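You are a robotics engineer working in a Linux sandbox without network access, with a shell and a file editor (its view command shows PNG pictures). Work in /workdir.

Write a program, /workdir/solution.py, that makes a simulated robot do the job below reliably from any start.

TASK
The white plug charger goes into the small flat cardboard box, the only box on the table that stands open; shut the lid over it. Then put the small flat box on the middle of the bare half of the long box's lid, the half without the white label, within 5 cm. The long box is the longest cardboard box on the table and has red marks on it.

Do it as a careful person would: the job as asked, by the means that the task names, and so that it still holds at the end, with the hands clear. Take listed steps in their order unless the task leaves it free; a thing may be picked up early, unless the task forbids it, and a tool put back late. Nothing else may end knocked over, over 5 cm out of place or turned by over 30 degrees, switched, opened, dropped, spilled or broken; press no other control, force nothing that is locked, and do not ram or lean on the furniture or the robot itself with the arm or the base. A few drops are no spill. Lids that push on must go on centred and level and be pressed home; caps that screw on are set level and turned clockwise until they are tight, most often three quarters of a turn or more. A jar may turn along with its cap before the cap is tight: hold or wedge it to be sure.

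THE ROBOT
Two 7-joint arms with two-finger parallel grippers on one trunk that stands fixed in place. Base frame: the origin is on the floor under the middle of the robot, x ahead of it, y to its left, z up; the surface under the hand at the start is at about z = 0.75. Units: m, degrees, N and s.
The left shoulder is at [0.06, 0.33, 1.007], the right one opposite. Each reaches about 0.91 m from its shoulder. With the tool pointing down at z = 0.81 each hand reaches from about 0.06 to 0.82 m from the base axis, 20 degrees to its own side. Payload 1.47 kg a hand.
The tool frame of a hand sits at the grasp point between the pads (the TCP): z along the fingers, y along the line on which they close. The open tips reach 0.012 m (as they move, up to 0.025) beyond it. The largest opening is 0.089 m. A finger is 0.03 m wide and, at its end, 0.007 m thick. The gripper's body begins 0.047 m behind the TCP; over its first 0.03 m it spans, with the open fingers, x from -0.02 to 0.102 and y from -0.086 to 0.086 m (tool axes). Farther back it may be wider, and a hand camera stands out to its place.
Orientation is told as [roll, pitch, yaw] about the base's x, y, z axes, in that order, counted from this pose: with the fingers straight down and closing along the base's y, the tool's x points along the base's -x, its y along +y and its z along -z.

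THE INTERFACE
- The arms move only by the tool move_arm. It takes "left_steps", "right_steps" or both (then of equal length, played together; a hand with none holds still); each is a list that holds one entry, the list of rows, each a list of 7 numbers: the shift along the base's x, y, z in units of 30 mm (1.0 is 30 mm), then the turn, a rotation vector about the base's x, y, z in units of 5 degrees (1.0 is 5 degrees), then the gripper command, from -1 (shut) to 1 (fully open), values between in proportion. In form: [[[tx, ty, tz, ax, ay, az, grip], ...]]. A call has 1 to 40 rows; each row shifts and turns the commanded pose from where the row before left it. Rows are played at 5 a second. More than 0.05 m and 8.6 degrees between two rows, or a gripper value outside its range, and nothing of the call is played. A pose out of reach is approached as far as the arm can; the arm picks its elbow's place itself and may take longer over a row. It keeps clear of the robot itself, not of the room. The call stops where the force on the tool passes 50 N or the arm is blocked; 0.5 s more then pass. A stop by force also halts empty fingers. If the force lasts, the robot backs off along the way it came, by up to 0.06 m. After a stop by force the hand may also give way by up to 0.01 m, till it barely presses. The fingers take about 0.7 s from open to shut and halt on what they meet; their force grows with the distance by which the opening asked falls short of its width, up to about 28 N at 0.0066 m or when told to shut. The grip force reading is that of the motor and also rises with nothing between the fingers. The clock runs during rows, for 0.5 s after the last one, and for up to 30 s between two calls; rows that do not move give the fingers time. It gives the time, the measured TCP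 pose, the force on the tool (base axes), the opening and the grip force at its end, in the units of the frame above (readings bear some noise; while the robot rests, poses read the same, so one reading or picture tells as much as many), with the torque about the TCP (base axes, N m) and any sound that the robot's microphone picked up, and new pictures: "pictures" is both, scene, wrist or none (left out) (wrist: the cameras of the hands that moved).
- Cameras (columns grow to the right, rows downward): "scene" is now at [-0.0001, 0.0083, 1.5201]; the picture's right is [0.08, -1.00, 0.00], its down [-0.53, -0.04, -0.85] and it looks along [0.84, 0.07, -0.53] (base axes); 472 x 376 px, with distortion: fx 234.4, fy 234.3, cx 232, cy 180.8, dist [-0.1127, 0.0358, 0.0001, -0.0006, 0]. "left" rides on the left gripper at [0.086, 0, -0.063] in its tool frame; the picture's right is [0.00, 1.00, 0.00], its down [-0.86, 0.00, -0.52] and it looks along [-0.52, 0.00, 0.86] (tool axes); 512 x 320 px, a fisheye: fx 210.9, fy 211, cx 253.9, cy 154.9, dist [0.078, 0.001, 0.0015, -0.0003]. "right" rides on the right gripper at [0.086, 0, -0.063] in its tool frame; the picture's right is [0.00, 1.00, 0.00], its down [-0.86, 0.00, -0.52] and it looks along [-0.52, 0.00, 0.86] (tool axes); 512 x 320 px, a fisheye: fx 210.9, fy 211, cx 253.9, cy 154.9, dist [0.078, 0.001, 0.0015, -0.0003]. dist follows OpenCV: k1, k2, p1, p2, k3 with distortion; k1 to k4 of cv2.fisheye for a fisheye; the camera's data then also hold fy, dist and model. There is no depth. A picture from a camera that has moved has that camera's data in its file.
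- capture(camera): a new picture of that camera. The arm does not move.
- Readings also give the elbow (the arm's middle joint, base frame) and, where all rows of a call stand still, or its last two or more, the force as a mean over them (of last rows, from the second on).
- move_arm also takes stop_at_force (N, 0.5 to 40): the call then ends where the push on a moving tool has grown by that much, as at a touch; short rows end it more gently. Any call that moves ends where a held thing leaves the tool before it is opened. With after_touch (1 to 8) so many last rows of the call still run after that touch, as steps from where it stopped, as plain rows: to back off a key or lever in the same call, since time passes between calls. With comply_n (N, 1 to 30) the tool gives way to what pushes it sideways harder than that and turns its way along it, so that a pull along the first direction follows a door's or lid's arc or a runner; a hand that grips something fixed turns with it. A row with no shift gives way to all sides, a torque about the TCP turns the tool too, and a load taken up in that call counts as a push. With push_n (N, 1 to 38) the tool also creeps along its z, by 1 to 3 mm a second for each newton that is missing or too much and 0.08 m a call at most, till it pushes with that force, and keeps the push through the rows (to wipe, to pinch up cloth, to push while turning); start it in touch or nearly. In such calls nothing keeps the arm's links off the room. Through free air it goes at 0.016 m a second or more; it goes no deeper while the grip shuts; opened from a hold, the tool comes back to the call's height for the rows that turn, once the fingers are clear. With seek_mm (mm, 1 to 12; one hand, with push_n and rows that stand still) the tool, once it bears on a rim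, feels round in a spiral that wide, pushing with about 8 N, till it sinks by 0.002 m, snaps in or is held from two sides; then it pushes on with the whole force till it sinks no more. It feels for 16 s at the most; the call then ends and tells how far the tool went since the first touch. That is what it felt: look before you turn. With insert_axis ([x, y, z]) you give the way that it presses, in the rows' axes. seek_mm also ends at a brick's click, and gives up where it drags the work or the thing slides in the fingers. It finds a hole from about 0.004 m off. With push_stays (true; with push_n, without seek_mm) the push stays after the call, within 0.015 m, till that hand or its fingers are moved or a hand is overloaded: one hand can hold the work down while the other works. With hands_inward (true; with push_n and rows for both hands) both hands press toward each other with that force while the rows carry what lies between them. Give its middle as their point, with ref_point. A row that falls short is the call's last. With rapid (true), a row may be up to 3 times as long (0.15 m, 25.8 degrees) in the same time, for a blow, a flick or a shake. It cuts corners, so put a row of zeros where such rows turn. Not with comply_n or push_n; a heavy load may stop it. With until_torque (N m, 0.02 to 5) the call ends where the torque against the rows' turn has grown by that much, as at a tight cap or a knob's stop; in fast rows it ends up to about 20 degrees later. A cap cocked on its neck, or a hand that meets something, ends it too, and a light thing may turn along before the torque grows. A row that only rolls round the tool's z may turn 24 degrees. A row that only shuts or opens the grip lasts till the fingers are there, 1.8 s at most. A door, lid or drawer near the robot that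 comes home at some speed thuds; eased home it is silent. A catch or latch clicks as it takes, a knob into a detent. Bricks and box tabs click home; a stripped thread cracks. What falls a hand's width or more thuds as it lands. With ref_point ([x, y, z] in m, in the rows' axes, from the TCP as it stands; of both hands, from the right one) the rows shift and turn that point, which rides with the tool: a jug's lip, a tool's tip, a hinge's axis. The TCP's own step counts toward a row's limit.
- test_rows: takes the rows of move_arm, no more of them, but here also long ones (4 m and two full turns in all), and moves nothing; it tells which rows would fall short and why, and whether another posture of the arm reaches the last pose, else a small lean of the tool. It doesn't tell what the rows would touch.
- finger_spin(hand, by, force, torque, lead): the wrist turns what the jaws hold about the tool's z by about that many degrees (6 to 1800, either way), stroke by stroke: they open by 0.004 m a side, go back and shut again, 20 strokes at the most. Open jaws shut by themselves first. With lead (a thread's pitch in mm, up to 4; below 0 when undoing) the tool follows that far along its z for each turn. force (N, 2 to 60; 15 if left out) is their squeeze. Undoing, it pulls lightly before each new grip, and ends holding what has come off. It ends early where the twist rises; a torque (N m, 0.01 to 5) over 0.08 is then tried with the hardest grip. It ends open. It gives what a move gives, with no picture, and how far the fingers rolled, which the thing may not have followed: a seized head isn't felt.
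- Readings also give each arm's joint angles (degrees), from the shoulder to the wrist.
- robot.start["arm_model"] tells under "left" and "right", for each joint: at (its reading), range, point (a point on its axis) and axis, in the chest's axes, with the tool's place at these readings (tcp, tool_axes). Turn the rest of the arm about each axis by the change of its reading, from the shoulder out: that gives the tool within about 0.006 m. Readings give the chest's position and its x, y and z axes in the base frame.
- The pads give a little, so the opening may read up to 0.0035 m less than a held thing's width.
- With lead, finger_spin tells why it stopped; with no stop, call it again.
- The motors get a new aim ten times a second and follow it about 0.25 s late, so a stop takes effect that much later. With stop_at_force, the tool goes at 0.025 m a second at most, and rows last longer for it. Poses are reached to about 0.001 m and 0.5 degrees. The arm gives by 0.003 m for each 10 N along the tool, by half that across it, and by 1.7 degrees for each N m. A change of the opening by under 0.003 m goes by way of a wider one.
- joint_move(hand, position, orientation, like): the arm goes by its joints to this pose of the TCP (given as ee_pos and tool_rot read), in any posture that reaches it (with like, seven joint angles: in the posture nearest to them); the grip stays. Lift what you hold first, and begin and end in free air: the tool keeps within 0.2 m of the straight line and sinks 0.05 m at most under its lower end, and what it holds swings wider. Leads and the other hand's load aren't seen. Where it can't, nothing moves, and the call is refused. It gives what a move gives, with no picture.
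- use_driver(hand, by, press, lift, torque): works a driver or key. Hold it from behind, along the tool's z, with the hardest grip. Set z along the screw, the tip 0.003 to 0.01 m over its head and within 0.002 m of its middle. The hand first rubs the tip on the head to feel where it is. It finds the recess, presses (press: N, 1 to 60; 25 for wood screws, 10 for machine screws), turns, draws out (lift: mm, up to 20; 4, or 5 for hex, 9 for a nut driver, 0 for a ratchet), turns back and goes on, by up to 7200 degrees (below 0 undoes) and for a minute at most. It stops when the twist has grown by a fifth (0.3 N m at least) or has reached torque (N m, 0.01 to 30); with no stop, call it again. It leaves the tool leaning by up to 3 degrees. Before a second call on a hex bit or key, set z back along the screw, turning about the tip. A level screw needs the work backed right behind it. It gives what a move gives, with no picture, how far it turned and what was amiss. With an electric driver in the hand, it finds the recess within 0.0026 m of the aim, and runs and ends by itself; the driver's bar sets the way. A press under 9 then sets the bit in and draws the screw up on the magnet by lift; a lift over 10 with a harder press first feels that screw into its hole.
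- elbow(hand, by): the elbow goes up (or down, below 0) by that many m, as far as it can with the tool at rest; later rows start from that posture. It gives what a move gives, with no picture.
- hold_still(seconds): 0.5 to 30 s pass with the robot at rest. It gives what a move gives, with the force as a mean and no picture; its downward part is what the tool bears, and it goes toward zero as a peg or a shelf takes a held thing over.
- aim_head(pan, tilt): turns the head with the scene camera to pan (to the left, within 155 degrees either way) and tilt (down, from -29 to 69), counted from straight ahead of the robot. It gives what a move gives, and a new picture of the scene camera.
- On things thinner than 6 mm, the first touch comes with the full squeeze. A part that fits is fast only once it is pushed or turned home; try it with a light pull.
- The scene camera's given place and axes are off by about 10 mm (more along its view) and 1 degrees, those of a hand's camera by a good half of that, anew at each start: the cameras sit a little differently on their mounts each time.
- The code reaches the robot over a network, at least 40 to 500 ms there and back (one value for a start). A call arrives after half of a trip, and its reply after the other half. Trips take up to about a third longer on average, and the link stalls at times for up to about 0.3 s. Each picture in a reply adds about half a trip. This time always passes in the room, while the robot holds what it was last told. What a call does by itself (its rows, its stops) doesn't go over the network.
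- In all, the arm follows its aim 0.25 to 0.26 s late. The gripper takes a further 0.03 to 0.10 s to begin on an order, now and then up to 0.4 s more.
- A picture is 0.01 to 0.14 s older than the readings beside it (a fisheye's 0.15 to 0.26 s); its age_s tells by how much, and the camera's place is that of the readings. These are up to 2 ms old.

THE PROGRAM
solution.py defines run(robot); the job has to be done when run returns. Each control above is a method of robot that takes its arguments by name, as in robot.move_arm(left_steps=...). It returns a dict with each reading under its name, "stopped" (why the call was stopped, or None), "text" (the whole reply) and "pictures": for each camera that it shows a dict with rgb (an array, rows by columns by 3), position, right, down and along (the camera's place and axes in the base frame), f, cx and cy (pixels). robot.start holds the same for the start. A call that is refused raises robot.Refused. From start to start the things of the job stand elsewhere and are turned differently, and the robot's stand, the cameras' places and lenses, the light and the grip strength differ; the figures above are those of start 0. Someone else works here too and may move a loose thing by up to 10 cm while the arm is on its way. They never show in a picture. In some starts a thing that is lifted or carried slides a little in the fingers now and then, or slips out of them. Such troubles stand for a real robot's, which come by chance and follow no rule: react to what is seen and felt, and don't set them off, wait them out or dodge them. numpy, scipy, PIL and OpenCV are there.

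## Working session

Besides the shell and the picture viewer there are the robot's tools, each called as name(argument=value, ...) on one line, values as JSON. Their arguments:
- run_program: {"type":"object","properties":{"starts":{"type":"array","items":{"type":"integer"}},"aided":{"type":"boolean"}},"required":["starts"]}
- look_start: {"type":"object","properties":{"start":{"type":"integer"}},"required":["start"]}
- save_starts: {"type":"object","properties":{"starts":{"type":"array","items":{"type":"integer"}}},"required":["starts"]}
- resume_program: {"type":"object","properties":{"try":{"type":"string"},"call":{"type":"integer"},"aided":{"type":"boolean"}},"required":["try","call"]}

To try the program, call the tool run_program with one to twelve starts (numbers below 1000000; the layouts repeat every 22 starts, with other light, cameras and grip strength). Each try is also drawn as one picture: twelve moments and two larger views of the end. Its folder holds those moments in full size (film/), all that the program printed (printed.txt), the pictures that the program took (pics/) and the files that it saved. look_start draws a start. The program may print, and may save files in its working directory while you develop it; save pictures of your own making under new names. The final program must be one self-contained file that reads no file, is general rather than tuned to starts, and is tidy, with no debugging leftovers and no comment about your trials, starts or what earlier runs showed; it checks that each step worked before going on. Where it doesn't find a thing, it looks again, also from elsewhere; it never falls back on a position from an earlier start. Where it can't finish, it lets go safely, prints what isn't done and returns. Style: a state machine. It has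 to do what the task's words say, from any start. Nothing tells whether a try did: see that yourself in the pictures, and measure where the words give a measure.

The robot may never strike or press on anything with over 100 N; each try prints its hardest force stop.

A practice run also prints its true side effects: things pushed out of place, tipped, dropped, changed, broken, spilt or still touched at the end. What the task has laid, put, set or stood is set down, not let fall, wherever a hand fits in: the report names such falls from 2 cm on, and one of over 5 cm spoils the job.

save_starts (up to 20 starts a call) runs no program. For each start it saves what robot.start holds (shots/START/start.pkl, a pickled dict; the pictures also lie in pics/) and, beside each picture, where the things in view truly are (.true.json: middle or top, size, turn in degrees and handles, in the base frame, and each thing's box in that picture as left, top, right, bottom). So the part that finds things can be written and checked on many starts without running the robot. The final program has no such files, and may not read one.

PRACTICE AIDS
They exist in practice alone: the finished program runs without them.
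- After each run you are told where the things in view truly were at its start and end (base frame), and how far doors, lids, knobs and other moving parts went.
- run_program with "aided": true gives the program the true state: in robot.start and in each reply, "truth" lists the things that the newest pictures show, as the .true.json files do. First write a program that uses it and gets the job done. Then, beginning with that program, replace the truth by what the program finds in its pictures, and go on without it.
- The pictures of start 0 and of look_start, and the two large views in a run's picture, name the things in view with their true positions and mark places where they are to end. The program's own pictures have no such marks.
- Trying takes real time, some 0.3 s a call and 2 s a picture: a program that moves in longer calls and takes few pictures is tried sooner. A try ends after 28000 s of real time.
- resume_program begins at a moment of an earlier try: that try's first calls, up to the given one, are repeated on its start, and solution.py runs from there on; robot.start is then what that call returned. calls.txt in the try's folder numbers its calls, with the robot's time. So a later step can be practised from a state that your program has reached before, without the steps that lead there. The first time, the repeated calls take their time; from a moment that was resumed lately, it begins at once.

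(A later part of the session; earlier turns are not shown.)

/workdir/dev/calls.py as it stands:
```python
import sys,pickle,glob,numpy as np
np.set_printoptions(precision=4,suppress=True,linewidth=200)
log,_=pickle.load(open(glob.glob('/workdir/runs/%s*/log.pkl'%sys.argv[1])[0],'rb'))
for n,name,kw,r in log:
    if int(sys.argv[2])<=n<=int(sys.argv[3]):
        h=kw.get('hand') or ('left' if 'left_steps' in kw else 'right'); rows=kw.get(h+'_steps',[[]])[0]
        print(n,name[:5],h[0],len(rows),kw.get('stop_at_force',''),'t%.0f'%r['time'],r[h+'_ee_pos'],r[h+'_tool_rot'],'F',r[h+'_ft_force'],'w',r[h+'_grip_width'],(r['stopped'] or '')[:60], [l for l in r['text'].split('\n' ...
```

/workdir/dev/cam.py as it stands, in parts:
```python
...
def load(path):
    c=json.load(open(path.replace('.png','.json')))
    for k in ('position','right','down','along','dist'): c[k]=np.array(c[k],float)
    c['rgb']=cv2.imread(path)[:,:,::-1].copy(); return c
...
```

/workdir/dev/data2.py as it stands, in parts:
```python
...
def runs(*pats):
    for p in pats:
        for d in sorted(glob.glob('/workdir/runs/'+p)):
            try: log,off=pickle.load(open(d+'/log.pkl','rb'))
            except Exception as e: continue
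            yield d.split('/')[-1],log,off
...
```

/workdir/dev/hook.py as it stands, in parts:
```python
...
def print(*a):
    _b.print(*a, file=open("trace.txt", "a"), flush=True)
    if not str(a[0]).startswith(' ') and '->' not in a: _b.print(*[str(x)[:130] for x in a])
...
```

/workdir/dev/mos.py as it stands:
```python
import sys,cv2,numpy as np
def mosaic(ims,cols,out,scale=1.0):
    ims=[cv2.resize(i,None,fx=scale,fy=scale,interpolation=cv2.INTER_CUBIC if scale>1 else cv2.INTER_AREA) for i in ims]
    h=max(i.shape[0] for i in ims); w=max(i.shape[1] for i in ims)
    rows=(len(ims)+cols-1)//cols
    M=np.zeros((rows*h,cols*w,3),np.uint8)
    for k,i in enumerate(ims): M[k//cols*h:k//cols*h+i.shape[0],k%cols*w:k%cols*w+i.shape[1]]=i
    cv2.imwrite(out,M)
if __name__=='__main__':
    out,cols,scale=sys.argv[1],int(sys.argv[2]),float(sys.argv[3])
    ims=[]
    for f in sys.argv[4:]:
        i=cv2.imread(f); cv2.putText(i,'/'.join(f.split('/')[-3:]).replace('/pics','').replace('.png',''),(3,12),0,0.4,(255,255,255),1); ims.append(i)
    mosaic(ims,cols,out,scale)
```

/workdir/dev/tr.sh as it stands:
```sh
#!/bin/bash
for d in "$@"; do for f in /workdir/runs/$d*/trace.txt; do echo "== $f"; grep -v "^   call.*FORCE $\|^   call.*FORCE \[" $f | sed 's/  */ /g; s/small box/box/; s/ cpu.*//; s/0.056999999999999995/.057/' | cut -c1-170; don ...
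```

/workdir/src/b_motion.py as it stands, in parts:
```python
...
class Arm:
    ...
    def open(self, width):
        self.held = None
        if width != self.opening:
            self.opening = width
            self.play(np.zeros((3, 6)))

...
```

```bash
cd /workdir; dev/tr.sh 011_start1/ 2>/dev/null | head -0; dev/tr.sh 011_start4 | head -16; dev/tr.sh 011_start10 | head -42; echo; grep -v "^   call.*FORCE $" runs/011_start1/trace.txt | sed 's/  */ /g; s/ cpu.*//' | cut -c1-150 | head -24; grep -B3 -A6 blocked runs/011_start7/trace.txt | sed 's/  */ /g' | cut -c1-150
```

```text
== /workdir/runs/011_start4/trace.txt
SURVEY -> FIND_BOX call 3 t 8
 see 5 box [ 0.508 -0.067 95.725 94.046] err -3.0 2.6 -0.3 sh 0.93
FIND_BOX -> FIND_CHARGER call 5 t 12
 see 7 charger [ 0.508 -0.349 205.449 0. ] err -1.7 3.8 0.4 sh 1.00
FIND_CHARGER -> PACK call 7 t 19
 plan 288 0.6s None
 plan 192 0.4s ('right', ((0, 35, .057), 0.02, [0.51, -0.35, 0.75, 205.45, 0.0]), [23.0, 47.0, -30.0, 56.0, 5.0, 113.0, 151.0])
PACK -> MOVE_BOX call 7 t 19
 plan 1536 0.8s ('left', ((180, 10, 0.024), 0.02, [0.5, -0.08, 0.75, 0.0, 94.05]), [40.0, 17.0, -10.0, 99.0, 13.0, 59.0, -60.0])
 see 9 box [ 0.51 -0.066 95.877 94.585] err -1.4 4.3 -0.1 sh 0.93
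 see 12 box [ 0.51 -0.067 95.959 94.764] err -1.2 3.1 -0.0 sh 0.85
 see 14 box None sh 0.58
MOVE_BOX: the box is no longer in sight
SURVEY -> FIND_BOX call 19 t 48
 see 22 box [ 0.508 -0.067 95.731 93.995] err -3.0 2.6 -0.3 sh 0.94
== /workdir/runs/011_start10/trace.txt
SURVEY -> FIND_BOX call 3 t 9
 see 5 box [ 0.524 -0.203 269.607 94.219] err 1.4 0.6 -0.4 sh 0.97
FIND_BOX -> FIND_CHARGER call 5 t 14
 see 8 charger [ 0.804 -0.283 57.16 0. ] err -0.2 2.2 0.2 sh 1.00
FIND_CHARGER -> PACK call 8 t 22
 plan 288 1.2s ('right', ((0, 40, 0.047), 0.07, [0.52, -0.2, 0.75, -0.39, 0.0]), [-36.0, 41.0, 36.0, 79.0, 18.0, 51.0, -78.0])
 see 10 charger [ 0.802 -0.283 57.341 0. ] err -1.8 2.0 0.3 sh 1.00
 see 13 charger [ 0.803 -0.284 57.033 0. ] err -1.3 0.9 0.0 sh 1.00
 see 15 charger [ 0.803 -0.285 57.562 0. ] err -0.8 0.5 0.6 sh 0.98
 grasp 18 0.0359 24.3
PACK: what the right hand held has slipped out
SURVEY -> FIND_BOX call 24 t 55
 see 26 box [ 0.524 -0.203 269.586 94.344] err 1.4 0.7 -0.4 sh 0.93
FIND_BOX -> FIND_CHARGER call 26 t 60
 see 30 charger None sh 0.21
 see 32 charger None sh 0.26
 see 35 charger None sh 0.22
 see 37 charger None sh 0.17
 see 40 charger None sh 0.00
FIND_CHARGER: the charger was not found
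SURVEY -> FIND_BOX call 42 t 100
 see 44 box [ 0.524 -0.204 269.515 94.359] err 1.1 0.4 -0.5 sh 0.94
FIND_BOX -> FIND_CHARGER call 44 t 106
 see 47 charger None sh 0.47
 see 50 charger None sh 0.19
 see 52 charger None sh 0.14
 see 55 charger None sh 0.00
 see 57 charger None sh 0.00
FIND_CHARGER: the right arm refused to move: it found no way there; nothing moved
SURVEY -> FIND_BOX call 59 t 143
 see 61 box [ 0.524 -0.203 269.582 94.303] err 1.4 0.6 -0.4 sh 0.95
FIND_BOX -> FIND_CHARGER call 61 t 148
 see 64 charger None sh 0.17
 see 67 charger None sh 0.00
 see 69 charger None sh 0.00
 see 72 charger None sh 0.00
 see 74 charger None sh 0.00
FIND_CHARGER: the right arm refused to move: it found no way there; nothing moved
SURVEY -> FIND_BOX call 76 t 187
 see 78 box [ 0.524 -0.204 269.528 94.312] err 1.1 0.4 -0.5 sh 0.95
FIND_BOX -> FIND_CHARGER call 78 t 194

SURVEY -> FIND_BOX call 3 t 8
 see 5 small box [ 0.544 0.089 3.503 94.824] err -0.4 0.1 -0.5 sh 0.94
FIND_BOX -> FIND_CHARGER call 5 t 14
 see 7 charger [ 0.724 -0.1 179.219 0. ] err -0.7 -0.2 -0.8 sh 1.00
FIND_CHARGER -> PACK call 7 t 18
 plan 288 1.7s ('left', ((180, 35, 0.056999999999999995), 0.02, [0.54, 0.09, 0.75, 273.5, 0.0]), [43.0, 37.0, -4.0, 78.0, -29.0, 41.0, 58.0])
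 see 10 charger [ 0.723 -0.099 180.024 0. ] err -1.6 0.5 0.0 sh 1.00
 see 13 charger [ 0.724 -0.1 180.098 0. ] err -1.3 0.4 0.1 sh 1.00
 see 15 charger [ 0.724 -0.1 180.083 0. ] err -1.2 0.2 0.1 sh 0.95
 grasp 18 0.036 22.8
 see 23 small box [ 0.544 0.089 4.379 95.249] err -0.1 0.0 0.4 sh 0.88
 touch 26 0.00153923636570652 [ 0.6 -0.7 0.9]
PACK -> FIND_BOX call 29 t 64
 see 30 small box [ 0.544 0.088 4.211 94.988] err 0.3 -0.8 0.2 sh 0.92
FIND_BOX -> SHUT call 30 t 65
 plan 36 0.3s ('left', (270, 0), [31.0, 6.0, -14.0, 108.0, 1.0, 66.0, -69.0])
 see 33 small box [ 0.545 0.09 4.011 95.1 ] err 1.0 1.4 0.0 sh 0.95
 call 43 move_arm stopped in row 14 (left hand): FORCE ['heard: click']
 touch 43 -0.0007982777692842058 [-0.5 0.2 1.6]
SHUT -> FIND_BOX call 45 t 104
 see 46 small box [ 0.545 0.09 4.812 -1.783] err 0.3 2.4 0.8 sh 0.88
FIND_BOX -> FIND_STAND call 46 t 105
 see 49 long box [ 0.947 0.158 355.684 0. ] err 1.2 0.8 0.7 sh 0.89
FIND_STAND -> STACK call 49 t 112
 call 2 joint_move stopped (left hand): the arm was blocked; the commanded pose is now the measured one ['the left forearm leant on something, up to 3
SURVEY: the left arm was stopped: stopped (left hand): the arm was blocked; the commanded pose is now the measured one
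 call 3 elbow ['the left forearm leant on something, up to 8 N']
SURVEY -> FIND_BOX call 6 t 13 cpu 0.2
 see 8 small box [ 0.647 0.097 178.807 95.119] err -0.7 1.0 -0.2 sh 0.96
FIND_BOX -> FIND_CHARGER call 8 t 18 cpu 3.6
 see 10 charger [ 0.602 -0.329 13.846 0. ] err -0.2 2.0 -0.2 sh 1.00
FIND_CHARGER -> PACK call 10 t 24 cpu 1.5
```

```bash
cd /workdir && grep -h "see" runs/011_start[789]/trace.txt | sed 's/  */ /g; s/small box/box/' | cut -c1-100
```

```text
 see 8 box [ 0.647 0.097 178.807 95.119] err -0.7 1.0 -0.2 sh 0.96
 see 10 charger [ 0.602 -0.329 13.846 0. ] err -0.2 2.0 -0.2 sh 1.00
 see 12 box [ 0.647 0.097 178.77 95.088] err -0.7 0.9 -0.2 sh 0.92
 see 15 box [ 0.647 0.097 178.831 95.193] err -0.7 0.5 -0.2 sh 0.81
 see 17 box [ 0.647 0.096 179.031 95.11 ] err -0.9 0.2 0.0 sh 0.71
 see 31 box [ 0.561 0.001 0.101 94.982] err 1.0 -0.1 0.1 sh 0.93
 see 34 charger [ 0.602 -0.329 13.91 0. ] err 0.4 2.5 -0.1 sh 0.99
 see 37 charger [ 0.603 -0.329 13.486 0. ] err 1.2 2.3 -0.5 sh 1.00
 see 40 charger [ 0.602 -0.33 13.546 0. ] err 0.2 0.6 -0.5 sh 1.00
 see 42 charger [ 0.602 -0.331 13.472 0. ] err 0.0 0.1 -0.5 sh 0.98
 see 50 box [ 0.56 0.001 -0.378 94.751] err -0.4 0.4 -0.4 sh 0.93
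 see 57 box [ 0.558 0.002 -0.595 94.228] err -1.9 1.2 -0.6 sh 0.95
 see 60 box [ 0.559 0.002 -0.147 92.995] err -1.4 1.5 -0.1 sh 0.75
 see 73 box [ 0.56 0.002 0.026 -1.025] err -0.3 0.7 0.0 sh 0.92
 see 76 long box [ 0.897 0.207 -3.886 0. ] err 1.1 -0.3 1.1 sh 0.90
 see 78 box [ 0.56 0.002 0.452 -1.63 ] err -0.2 1.3 0.5 sh 0.89
 see 80 box [ 0.56 0.002 0.515 -1.365] err -0.2 0.6 0.5 sh 0.77
 see 82 box [ 0.56 0.001 0.702 -0.378] err -0.3 0.4 0.7 sh 0.84
 see 90 long box None sh 0.01
 see 5 box [ 0.537 -0.158 264.415 94.445] err 0.4 1.7 -0.6 sh 0.93
 see 8 charger [ 0.702 -0.461 331.416 0. ] err -0.2 2.8 0.4 sh 0.99
 see 10 charger [ 0.703 -0.461 332.034 0. ] err 0.5 2.5 1.0 sh 1.00
 see 13 charger [ 0.702 -0.463 331.378 0. ] err -0.3 1.0 0.4 sh 1.00
 see 15 charger [ 0.701 -0.463 331.318 0. ] err -0.6 0.8 0.3 sh 0.92
 see 23 box [ 0.537 -0.159 264.623 95.941] err 0.2 0.9 -0.4 sh 0.85
 see 30 box [ 0.537 -0.158 264.454 94.41 ] err 0.3 2.1 -0.5 sh 0.94
 see 33 box [ 0.536 -0.159 265.138 94.444] err -0.7 1.2 0.1 sh 0.79
 see 46 box [ 0.535 -0.158 265.253 -2.635] err -1.4 2.2 0.3 sh 0.96
 see 49 long box [ 0.897 0.158 355.623 0. ] err 1.2 1.2 0.6 sh 0.89
 see 51 box [ 0.537 -0.159 265.18 -5.485] err 1.3 1.1 0.2 sh 1.00
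 see 53 box [ 0.537 -0.159 265.167 -2.603] err 0.7 1.4 0.2 sh 0.86
 see 55 box [ 0.537 -0.158 265.202 -1.353] err 0.9 1.6 0.2 sh 0.81
 see 63 long box None sh 0.12
 see 5 box [ 0.511 -0.069 360.08 94.879] err 0.7 0.7 0.1 sh 0.95
 see 7 charger [ 0.547 -0.366 51.465 0. ] err 0.1 0.2 0.5 sh 1.00
 see 10 charger [ 0.547 -0.365 51.764 0. ] err -0.1 1.1 0.8 sh 1.00
 see 13 charger [ 0.547 -0.366 51.877 0. ] err -0.2 0.5 0.9 sh 1.00
 see 15 charger [ 0.547 -0.366 52.116 0. ] err -0.2 0.1 1.1 sh 0.99
 see 23 box [ 0.51 -0.069 360.228 95.172] err 0.1 1.1 0.2 sh 0.85
 see 30 box [ 0.51 -0.069 359.891 94.634] err 0.0 0.9 -0.1 sh 0.97
 see 33 box [ 0.51 -0.069 360.178 93.462] err -0.1 1.0 0.2 sh 0.92
 see 46 box [ 0.509 -0.07 360.881 -1.611] err -0.8 1.0 0.9 sh 0.95
 see 49 long box [ 0.948 0.157 -4.445 0. ] err 2.3 0.4 0.6 sh 0.89
 see 51 box [ 0.512 -0.069 360.638 -2.863] err 1.7 2.0 0.6 sh 0.97
 see 53 box [ 0.511 -0.07 360.735 -2.321] err 0.5 1.4 0.7 sh 0.89
 see 55 box [ 0.509 -0.07 360.752 -1.671] err -0.5 1.3 0.8 sh 0.88
 see 63 long box None sh 0.13
```

```bash
cd /workdir && sed -n '24,60p' runs/011_start1/trace.txt | sed 's/  */ /g; s/ cpu.*//' | cut -c1-150; python3 dev/calls.py 011_start10 18 22; python3 dev/calls.py 011_start7 1 5; python3 - <<'E'
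import sys; sys.path.insert(0,'/workdir/dev')
from sol import *; from data2 import *
from mos import mosaic
def get(pat,n):
    name,log,off=next(runs(pat)); r=log[n-1][3]; h=next(iter(r['pictures'])); return r['pictures'][h]['rgb'][...,::-1]
name,log,off=next(runs('011_start7'))
for n,nm,kw,r in log[:5]: print(n,nm,kw.get('like'),r['left_joint angles'],r['left_elbow'], r['text'][:0])
name,log,off=next(runs('011_start10'))
for n,nm,kw,r in log[17:25]: print(n,tr(r,'plug charger'))
ims=[get('011_start4',14),get('011_start9',63),get('011_start9',65),get('011_start10',30),get('011_start10',47),get('011_start9',71)]
cv2.imwrite('/tmp/m.png',np.vstack([np.hstack(ims[:3]),np.hstack(ims[3:6])]))
E
```

```text
 see 49 long box [ 0.947 0.158 355.684 0. ] err 1.2 0.8 0.7 sh 0.89
FIND_STAND -> STACK call 49 t 112
 plan 768 4.5s None
STACK -> MOVE_BOX call 49 t 112
 plan 1536 13.4s None
MOVE_BOX: no hand can reach the small box
SURVEY -> FIND_BOX call 51 t 136
 see 53 small box [ 0.545 0.088 3.735 -12.468] err -0.4 0.2 -0.3 sh 0.99
FIND_BOX -> FIND_STAND call 53 t 142
 see 56 long box [ 0.947 0.158 -4.371 0. ] err 0.6 1.1 0.6 sh 0.89
FIND_STAND -> STACK call 56 t 151
 plan 768 1.3s ('left', ((0, 38, 0.089), 0.07, [0.88, 0.16, 0.83, -4.37, 0.0]), [28.0, -11.0, 8.0, 141.0, -50.0, 29.0, 80.0])
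 see 58 small box [ 0.544 0.088 4.477 -9.982] err -0.7 0.2 0.5 sh 0.98
 see 60 small box [ 0.544 0.089 4.582 -1.741] err -1.1 0.7 0.6 sh 0.85
 see 62 small box [ 0.543 0.089 4.605 -1.143] err -1.9 0.6 0.6 sh 0.84
 grasp 65 0.0816 22.4
 see 70 long box None sh 0.16
 call 74 move_arm stopped in row 13 (left hand): FORCE 
 touch 74 0.0005970633965853844 [0.1 0.4 0.5]
STACK -> CHECK call 77 t 200
 stray 0.0011180339887499361
CHECK -> DONE call 79 t 203
The job is done.
18 move_ r 3  t44 [0.7963, -0.294, 0.7825] [0.2, 40.0, -122.2] F [-0.7, -0.6, -0.3] w 0.0359  
19 move_ r 6  t45 [0.7978, -0.2953, 0.8523] [0.2, 40.0, -122.2] F [0.0, -1.0, -0.5] w 0.0001  
20 move_ r 3  t47 [0.7978, -0.2948, 0.8528] [0.1, 40.1, -122.6] F [-0.5, 1.0, -0.8] w 0.0122  
21 move_ r 6  t49 [0.7696, -0.338, 0.9119] [0.1, 40.1, -122.6] F [0.3, 0.0, 0.2] w 0.0122  
22 move_ r 6  t51 [0.7722, -0.3368, 0.9939] [0.2, 40.1, -122.6] F [0.7, -0.3, 0.3] w 0.0122  
1 elbow l 0  t1 [0.5658, 0.3139, 1.014] [0.0, 0.0, 0.1] F [-0.2, -0.6, -0.6] w 0.089  
2 joint l 0  t4 [0.4913, 0.3133, 1.0833] [-10.9, 14.5, 61.8] F [0.0, 0.3, -0.2] w 0.089 stopped (left hand): the arm was blocked; the commanded pose 
3 elbow l 0  t5 [0.4912, 0.3129, 1.0837] [-11.0, 14.6, 61.6] F [0.2, -1.1, 0.0] w 0.089  
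4 joint l 0  t8 [0.3803, 0.27, 1.1204] [0.1, 10.2, 165.3] F [0.2, -0.2, 0.1] w 0.089  
5 joint r 0  t11 [0.3801, -0.4201, 1.1202] [0.2, 10.2, 180.0] F [0.1, -0.7, -0.2] w 0.089  
1 elbow None [116.4, -15.6, -107.0, 102.2, -15.5, 73.7, -166.7] [0.148, 0.3922, 1.2852] 
2 joint_move [-20.87320679543449, -40.35346089282247, 19.551587486930035, 126.50920142020797, 16.002068977507033, 82.7468889353962, -20.400731129966776] [63.6, -25.0, -58.0, 112.0, -3.7, 76.6, -108.9] [0.0567, 0.4374, 1.2817] 
3 elbow None [38.8, -15.0, -40.3, 111.8, 8.6, 77.2, -119.4] [0.0528, 0.3786, 1.2993] 
4 joint_move [-20.87320679543449, -40.35346089282247, 19.551587486930035, 126.50920142020797, 16.002068977507033, 82.7468889353962, -20.400731129966776] [-19.8, -40.1, 18.9, 126.6, 15.6, 82.4, -19.7] [-0.076, 0.2629, 1.2623] 
5 joint_move [-16.676917623405057, -35.39441682116454, -0.7727148262634532, 125.93863476752504, 2.56239652640813, 79.91777045685852, -17.590946287588835] [-19.8, -40.1, 18.8, 126.6, 15.5, 82.4, -19.8] [-0.076, 0.2629, 1.2623] 
18 {'name': 'plug charger', 'centre': [0.803, -0.284, 0.762], 'size': [0.062, 0.036, 0.024], 'yaw': 58.0, 'tilt': 0, 'foot_top_z': [0.75, 0.774]}
19 {'name': 'plug charger', 'centre': [0.878, -0.312, 0.768], 'size': [0.062, 0.036, 0.024], 'yaw': -7.0, 'tilt': 90, 'foot_top_z': [0.75, 0.786]}
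20 {'name': 'plug charger', 'centre': [0.878, -0.312, 0.768], 'size': [0.062, 0.036, 0.024], 'yaw': -7.0, 'tilt': 90, 'foot_top_z': [0.75, 0.786]}
21 {'name': 'plug charger', 'centre': [0.878, -0.312, 0.768], 'size': [0.062, 0.036, 0.024], 'yaw': -7.0, 'tilt': 90, 'foot_top_z': [0.75, 0.786]}
22 {'name': 'plug charger', 'centre': [0.878, -0.312, 0.768], 'size': [0.062, 0.036, 0.024], 'yaw': -7.0, 'tilt': 90, 'foot_top_z': [0.75, 0.786]}
23 {'name': 'plug charger', 'centre': [0.878, -0.312, 0.768], 'size': [0.062, 0.036, 0.024], 'yaw': -7.0, 'tilt': 90, 'foot_top_z': [0.75, 0.786]}
24 {'name': 'plug charger', 'centre': [0.878, -0.312, 0.768], 'size': [0.062, 0.036, 0.024], 'yaw': -7.0, 'tilt': 90, 'foot_top_z': [0.75, 0.786]}
25 {'name': 'plug charger', 'centre': [0.878, -0.312, 0.768], 'size': [0.062, 0.036, 0.024], 'yaw': -7.0, 'tilt': 90, 'foot_top_z': [0.75, 0.786]}
```

View /tmp/m.png

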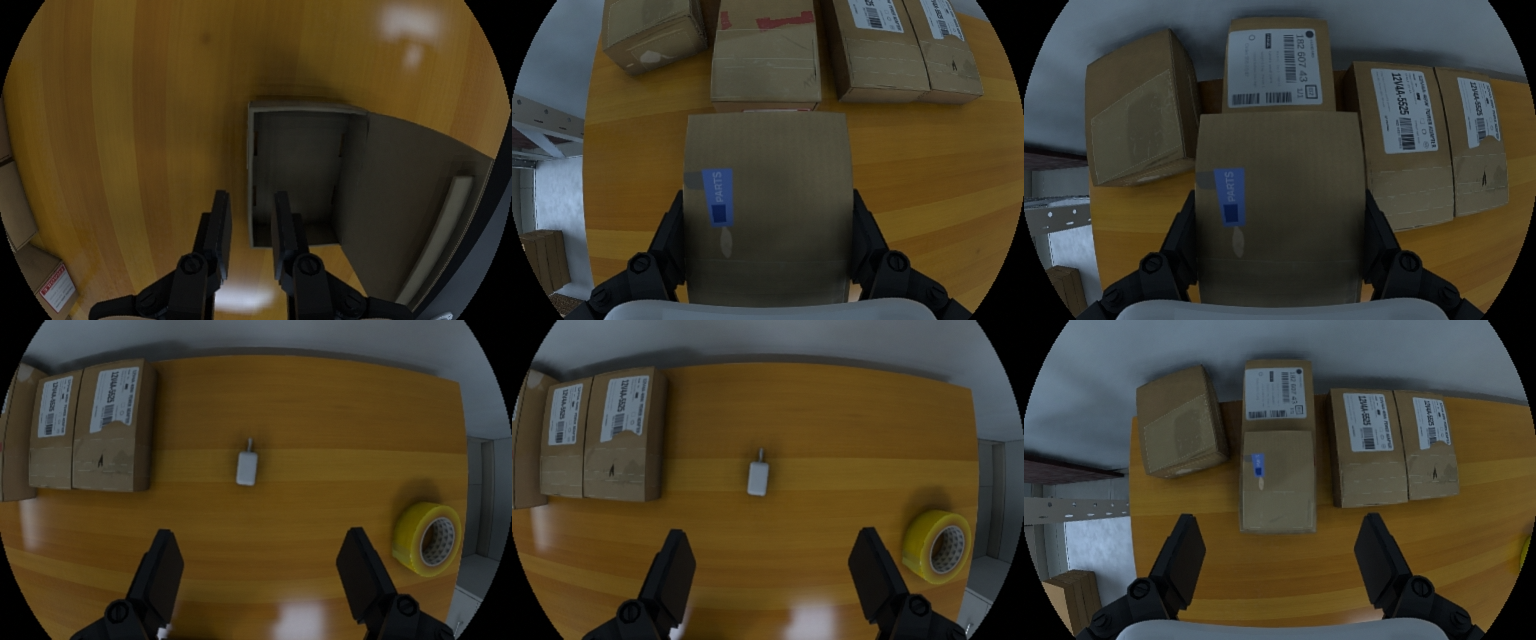

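```bash
cd /workdir && python3 - <<'E'
import pickle,glob,numpy as np
for k in range(11):
    s=pickle.load(open('shots/%d/start.pkl'%k,'rb'))
    print(k,s['left_ee_pos'],s['left_joint angles'],s['left_elbow'],'| R',s['right_ee_pos'],s['right_joint angles'][:4])
print(s['arm_model']['left']['range'])
E
sed -n 1,60p dev/tcover.py
```

```text
0 [0.5142, 0.0962, 1.0225] [5.2, 6.8, 23.5, 100.2, -2.8, 73.6, -150.7] [0.1396, 0.3025, 1.2917] | R [0.3173, -0.6367, 1.0726] [-47.3, -15.2, -2.3, 115.4]
1 [0.4568, 0.2767, 1.0061] [38.2, -16.7, -27.4, 125.6, -8.1, 69.5, -165.4] [0.0425, 0.3731, 1.302] | R [0.4389, -0.1469, 1.057] [86.7, -20.2, -51.8, 113.8]
2 [0.4431, 0.1342, 1.046] [56.2, -10.8, -26.5, 114.2, -5.0, 75.5, -148.7] [0.0737, 0.3487, 1.3039] | R [0.4166, -0.2014, 1.0167] [79.9, -31.7, -48.9, 126.8]
3 [0.3872, 0.2535, 1.0887] [32.0, -28.5, -14.1, 122.8, -6.7, 85.0, -159.8] [-0.0127, 0.3899, 1.2886] | R [0.4376, -0.151, 1.0524] [86.5, -21.2, -51.7, 115.1]
4 [0.3799, 0.0948, 1.0782] [50.2, -16.2, -11.8, 115.0, -3.3, 80.9, -140.6] [0.0485, 0.3627, 1.3034] | R [0.3766, -0.269, 1.084] [73.0, -45.3, -40.0, 123.9]
5 [0.4495, 0.1102, 1.0305] [32.9, -6.1, -3.3, 113.2, -0.4, 72.9, -150.3] [0.0794, 0.3179, 1.3057] | R [0.4223, -0.2845, 1.0367] [85.4, -49.9, -54.0, 124.2]
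6 [0.4357, 0.1569, 1.0621] [40.0, -13.2, -13.5, 114.8, -3.1, 78.1, -152.5] [0.0558, 0.3516, 1.3013] | R [0.4335, -0.3232, 1.0622] [60.9, -32.7, -45.5, 120.6]
7 [0.5659, 0.3135, 1.0142] [112.6, -47.8, -81.8, 99.1, -47.2, 89.8, -145.1] [0.1894, 0.5052, 1.2089] | R [0.4296, -0.1722, 1.0573] [84.2, -25.7, -49.6, 116.9]
8 [0.461, 0.0416, 1.01] [24.9, 3.3, 11.1, 106.0, -0.7, 70.8, -143.8] [0.1172, 0.291, 1.2982] | R [0.4284, -0.3189, 1.062] [-64.0, -37.5, 48.1, 121.0]
9 [0.4437, 0.1306, 1.0499] [58.2, -10.4, -28.1, 113.1, -5.0, 76.2, -148.3] [0.0761, 0.3497, 1.3026] | R [0.3958, -0.2398, 1.0792] [76.3, -39.3, -42.7, 121.5]
10 [0.4596, 0.0534, 1.0116] [29.3, 1.7, 5.4, 107.6, -0.2, 70.7, -145.2] [0.1115, 0.2984, 1.2973] | R [0.43, -0.3167, 1.0359] [-64.6, -38.5, 50.5, 124.8]
[[-175.0, 175.0], [-116.0, 118.0], [-175.0, 175.0], [-3.0, 181.0], [-175.0, 175.0], [-95.0, 178.0], [-175.0, 175.0]]
import sys,time,pickle; sys.path.insert(0,'/workdir/dev')
from sol import *
np.set_printoptions(precision=2,suppress=True,linewidth=200)
class Rb: start=pickle.load(open('/workdir/shots/0/start.pkl','rb'))
LAY=[(.729,-.095,85,.839,-.347,135,.77,-.61),(.544,.089,4,.725,-.1,180,.75,-.434),(.655,-.026,5,.572,-.284,113,.76,-.48),(.55,.13,87,.729,-.067,79,.76,-.39),(.511,-.07,96,.51,-.353,-155,.6,-.49),(.541,-.142,178,.708,-.26,124,.74,-.365),(.475,-.111,2,.761,-.251,97,.75,-.42),(.648,.096,179,.602,-.331,14,.9,-.46),(.537,-.16,-95,.702,-.464,-29,.69,-.61),(.51,-.07,0,.547,-.366,51,.63,-.52),(.523,-.204,-90,.804,-.285,57,.75,-.63)]
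def world(seed):
    rng=np.random.default_rng(seed); dx,dy=rng.choice([0,-.05]),rng.choice([0,.05])
    if seed<11: l=LAY[seed]; dx,dy=(0,0) if seed<2 else (-.05,.05)
    else:
        while True:
            l=(rng.uniform(.45,.74+dx),rng.uniform(-.25,.17),rng.integers(4)*90+rng.uniform(-12,12),rng.uniform(.47,.87),rng.uniform(-.52,-.03),rng.uniform(-180,180),rng.uniform(.55,.95),rng.uniform(-.65,-.35))
            if np.hypot(l[0]-l[3],l[1]-l[4])>.14 and np.hypot(l[6]-l[3],l[7]-l[4])>.11 and np.hypot(l[6]-l[0],l[7]-l[1])>.16 and (l[3]<.78+dx or l[4]<-.23+dy): break
    job=Job(Rb); c=job.clutter=Clutter(); c.count[:]=0; P=np.dstack([c.x,c.y])
    for x,y,sx,sy,yaw,h in ((.937,.012,.114,.192,-92,6),(.935,-.105,.114,.192,-92,6),(.999,.314,.153,.121,11,8),(.946,.157,.101,.254,-95,8)):
        q=np.abs(turned(P-(x+dx,y+dy),-yaw)); c.count[(q<(sx/2+.004,sy/2+.004)).all(-1)]=h
    c.count[np.hypot(c.x-l[6],c.y-l[7])<.064]=7
    job.known={BOX:np.array([l[0],l[1],.75,l[2],95]),CHARGER:np.array([l[3],l[4],.75,l[5],0])}
    return job,np.array([.946+dx,.157+dy,.75,-5,0]),l
if __name__=='__main__':
  for seed in range(int(sys.argv[1]),int(sys.argv[2])):
    job,stand,l=world(seed); out=[seed]; t=time.time()
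    def carry(plan,receiver=None):
        w=plan.option; job.known[w.thing]=w.target.copy(); job.active=plan.arm
        out.append('%s h%d p%d l%d b%d'%(plan.arm.hand[0],w.grasp.heading,w.grasp.pitch,w.lift*1000,w.bow*100))
    job.carry=carry
    def step(n):
        out.append('|'+n[:5]); return getattr(job,n)()
    try:
        for k in range(4):
            s=step('pack')
            if s is State.FIND_BOX: break
            step(s.name.lower())
        else: raise Setback('loop')
        p=job.plan([Sweep(job.known[BOX],h,q) for h in range(0,360,30) for q in (0,15,30)],without=BOX); out.append('|%s'%(p and '%s%d/%d'%(p.arm.hand[0],p.option.heading,p.option.pitch),))
        job.closed=True; job.known[BOX][4]=0; job.known[STAND]=stand
        for k in range(3):
            s=step('stack')
            if s is State.CHECK: break
            step(s.name.lower())
        else: raise Setback('loop')
    except Setback as e: out.append('FAIL '+str(e)+str(np.array(l)))
    print(*out,'%.0fs'%(time.time()-t),flush=True)
```

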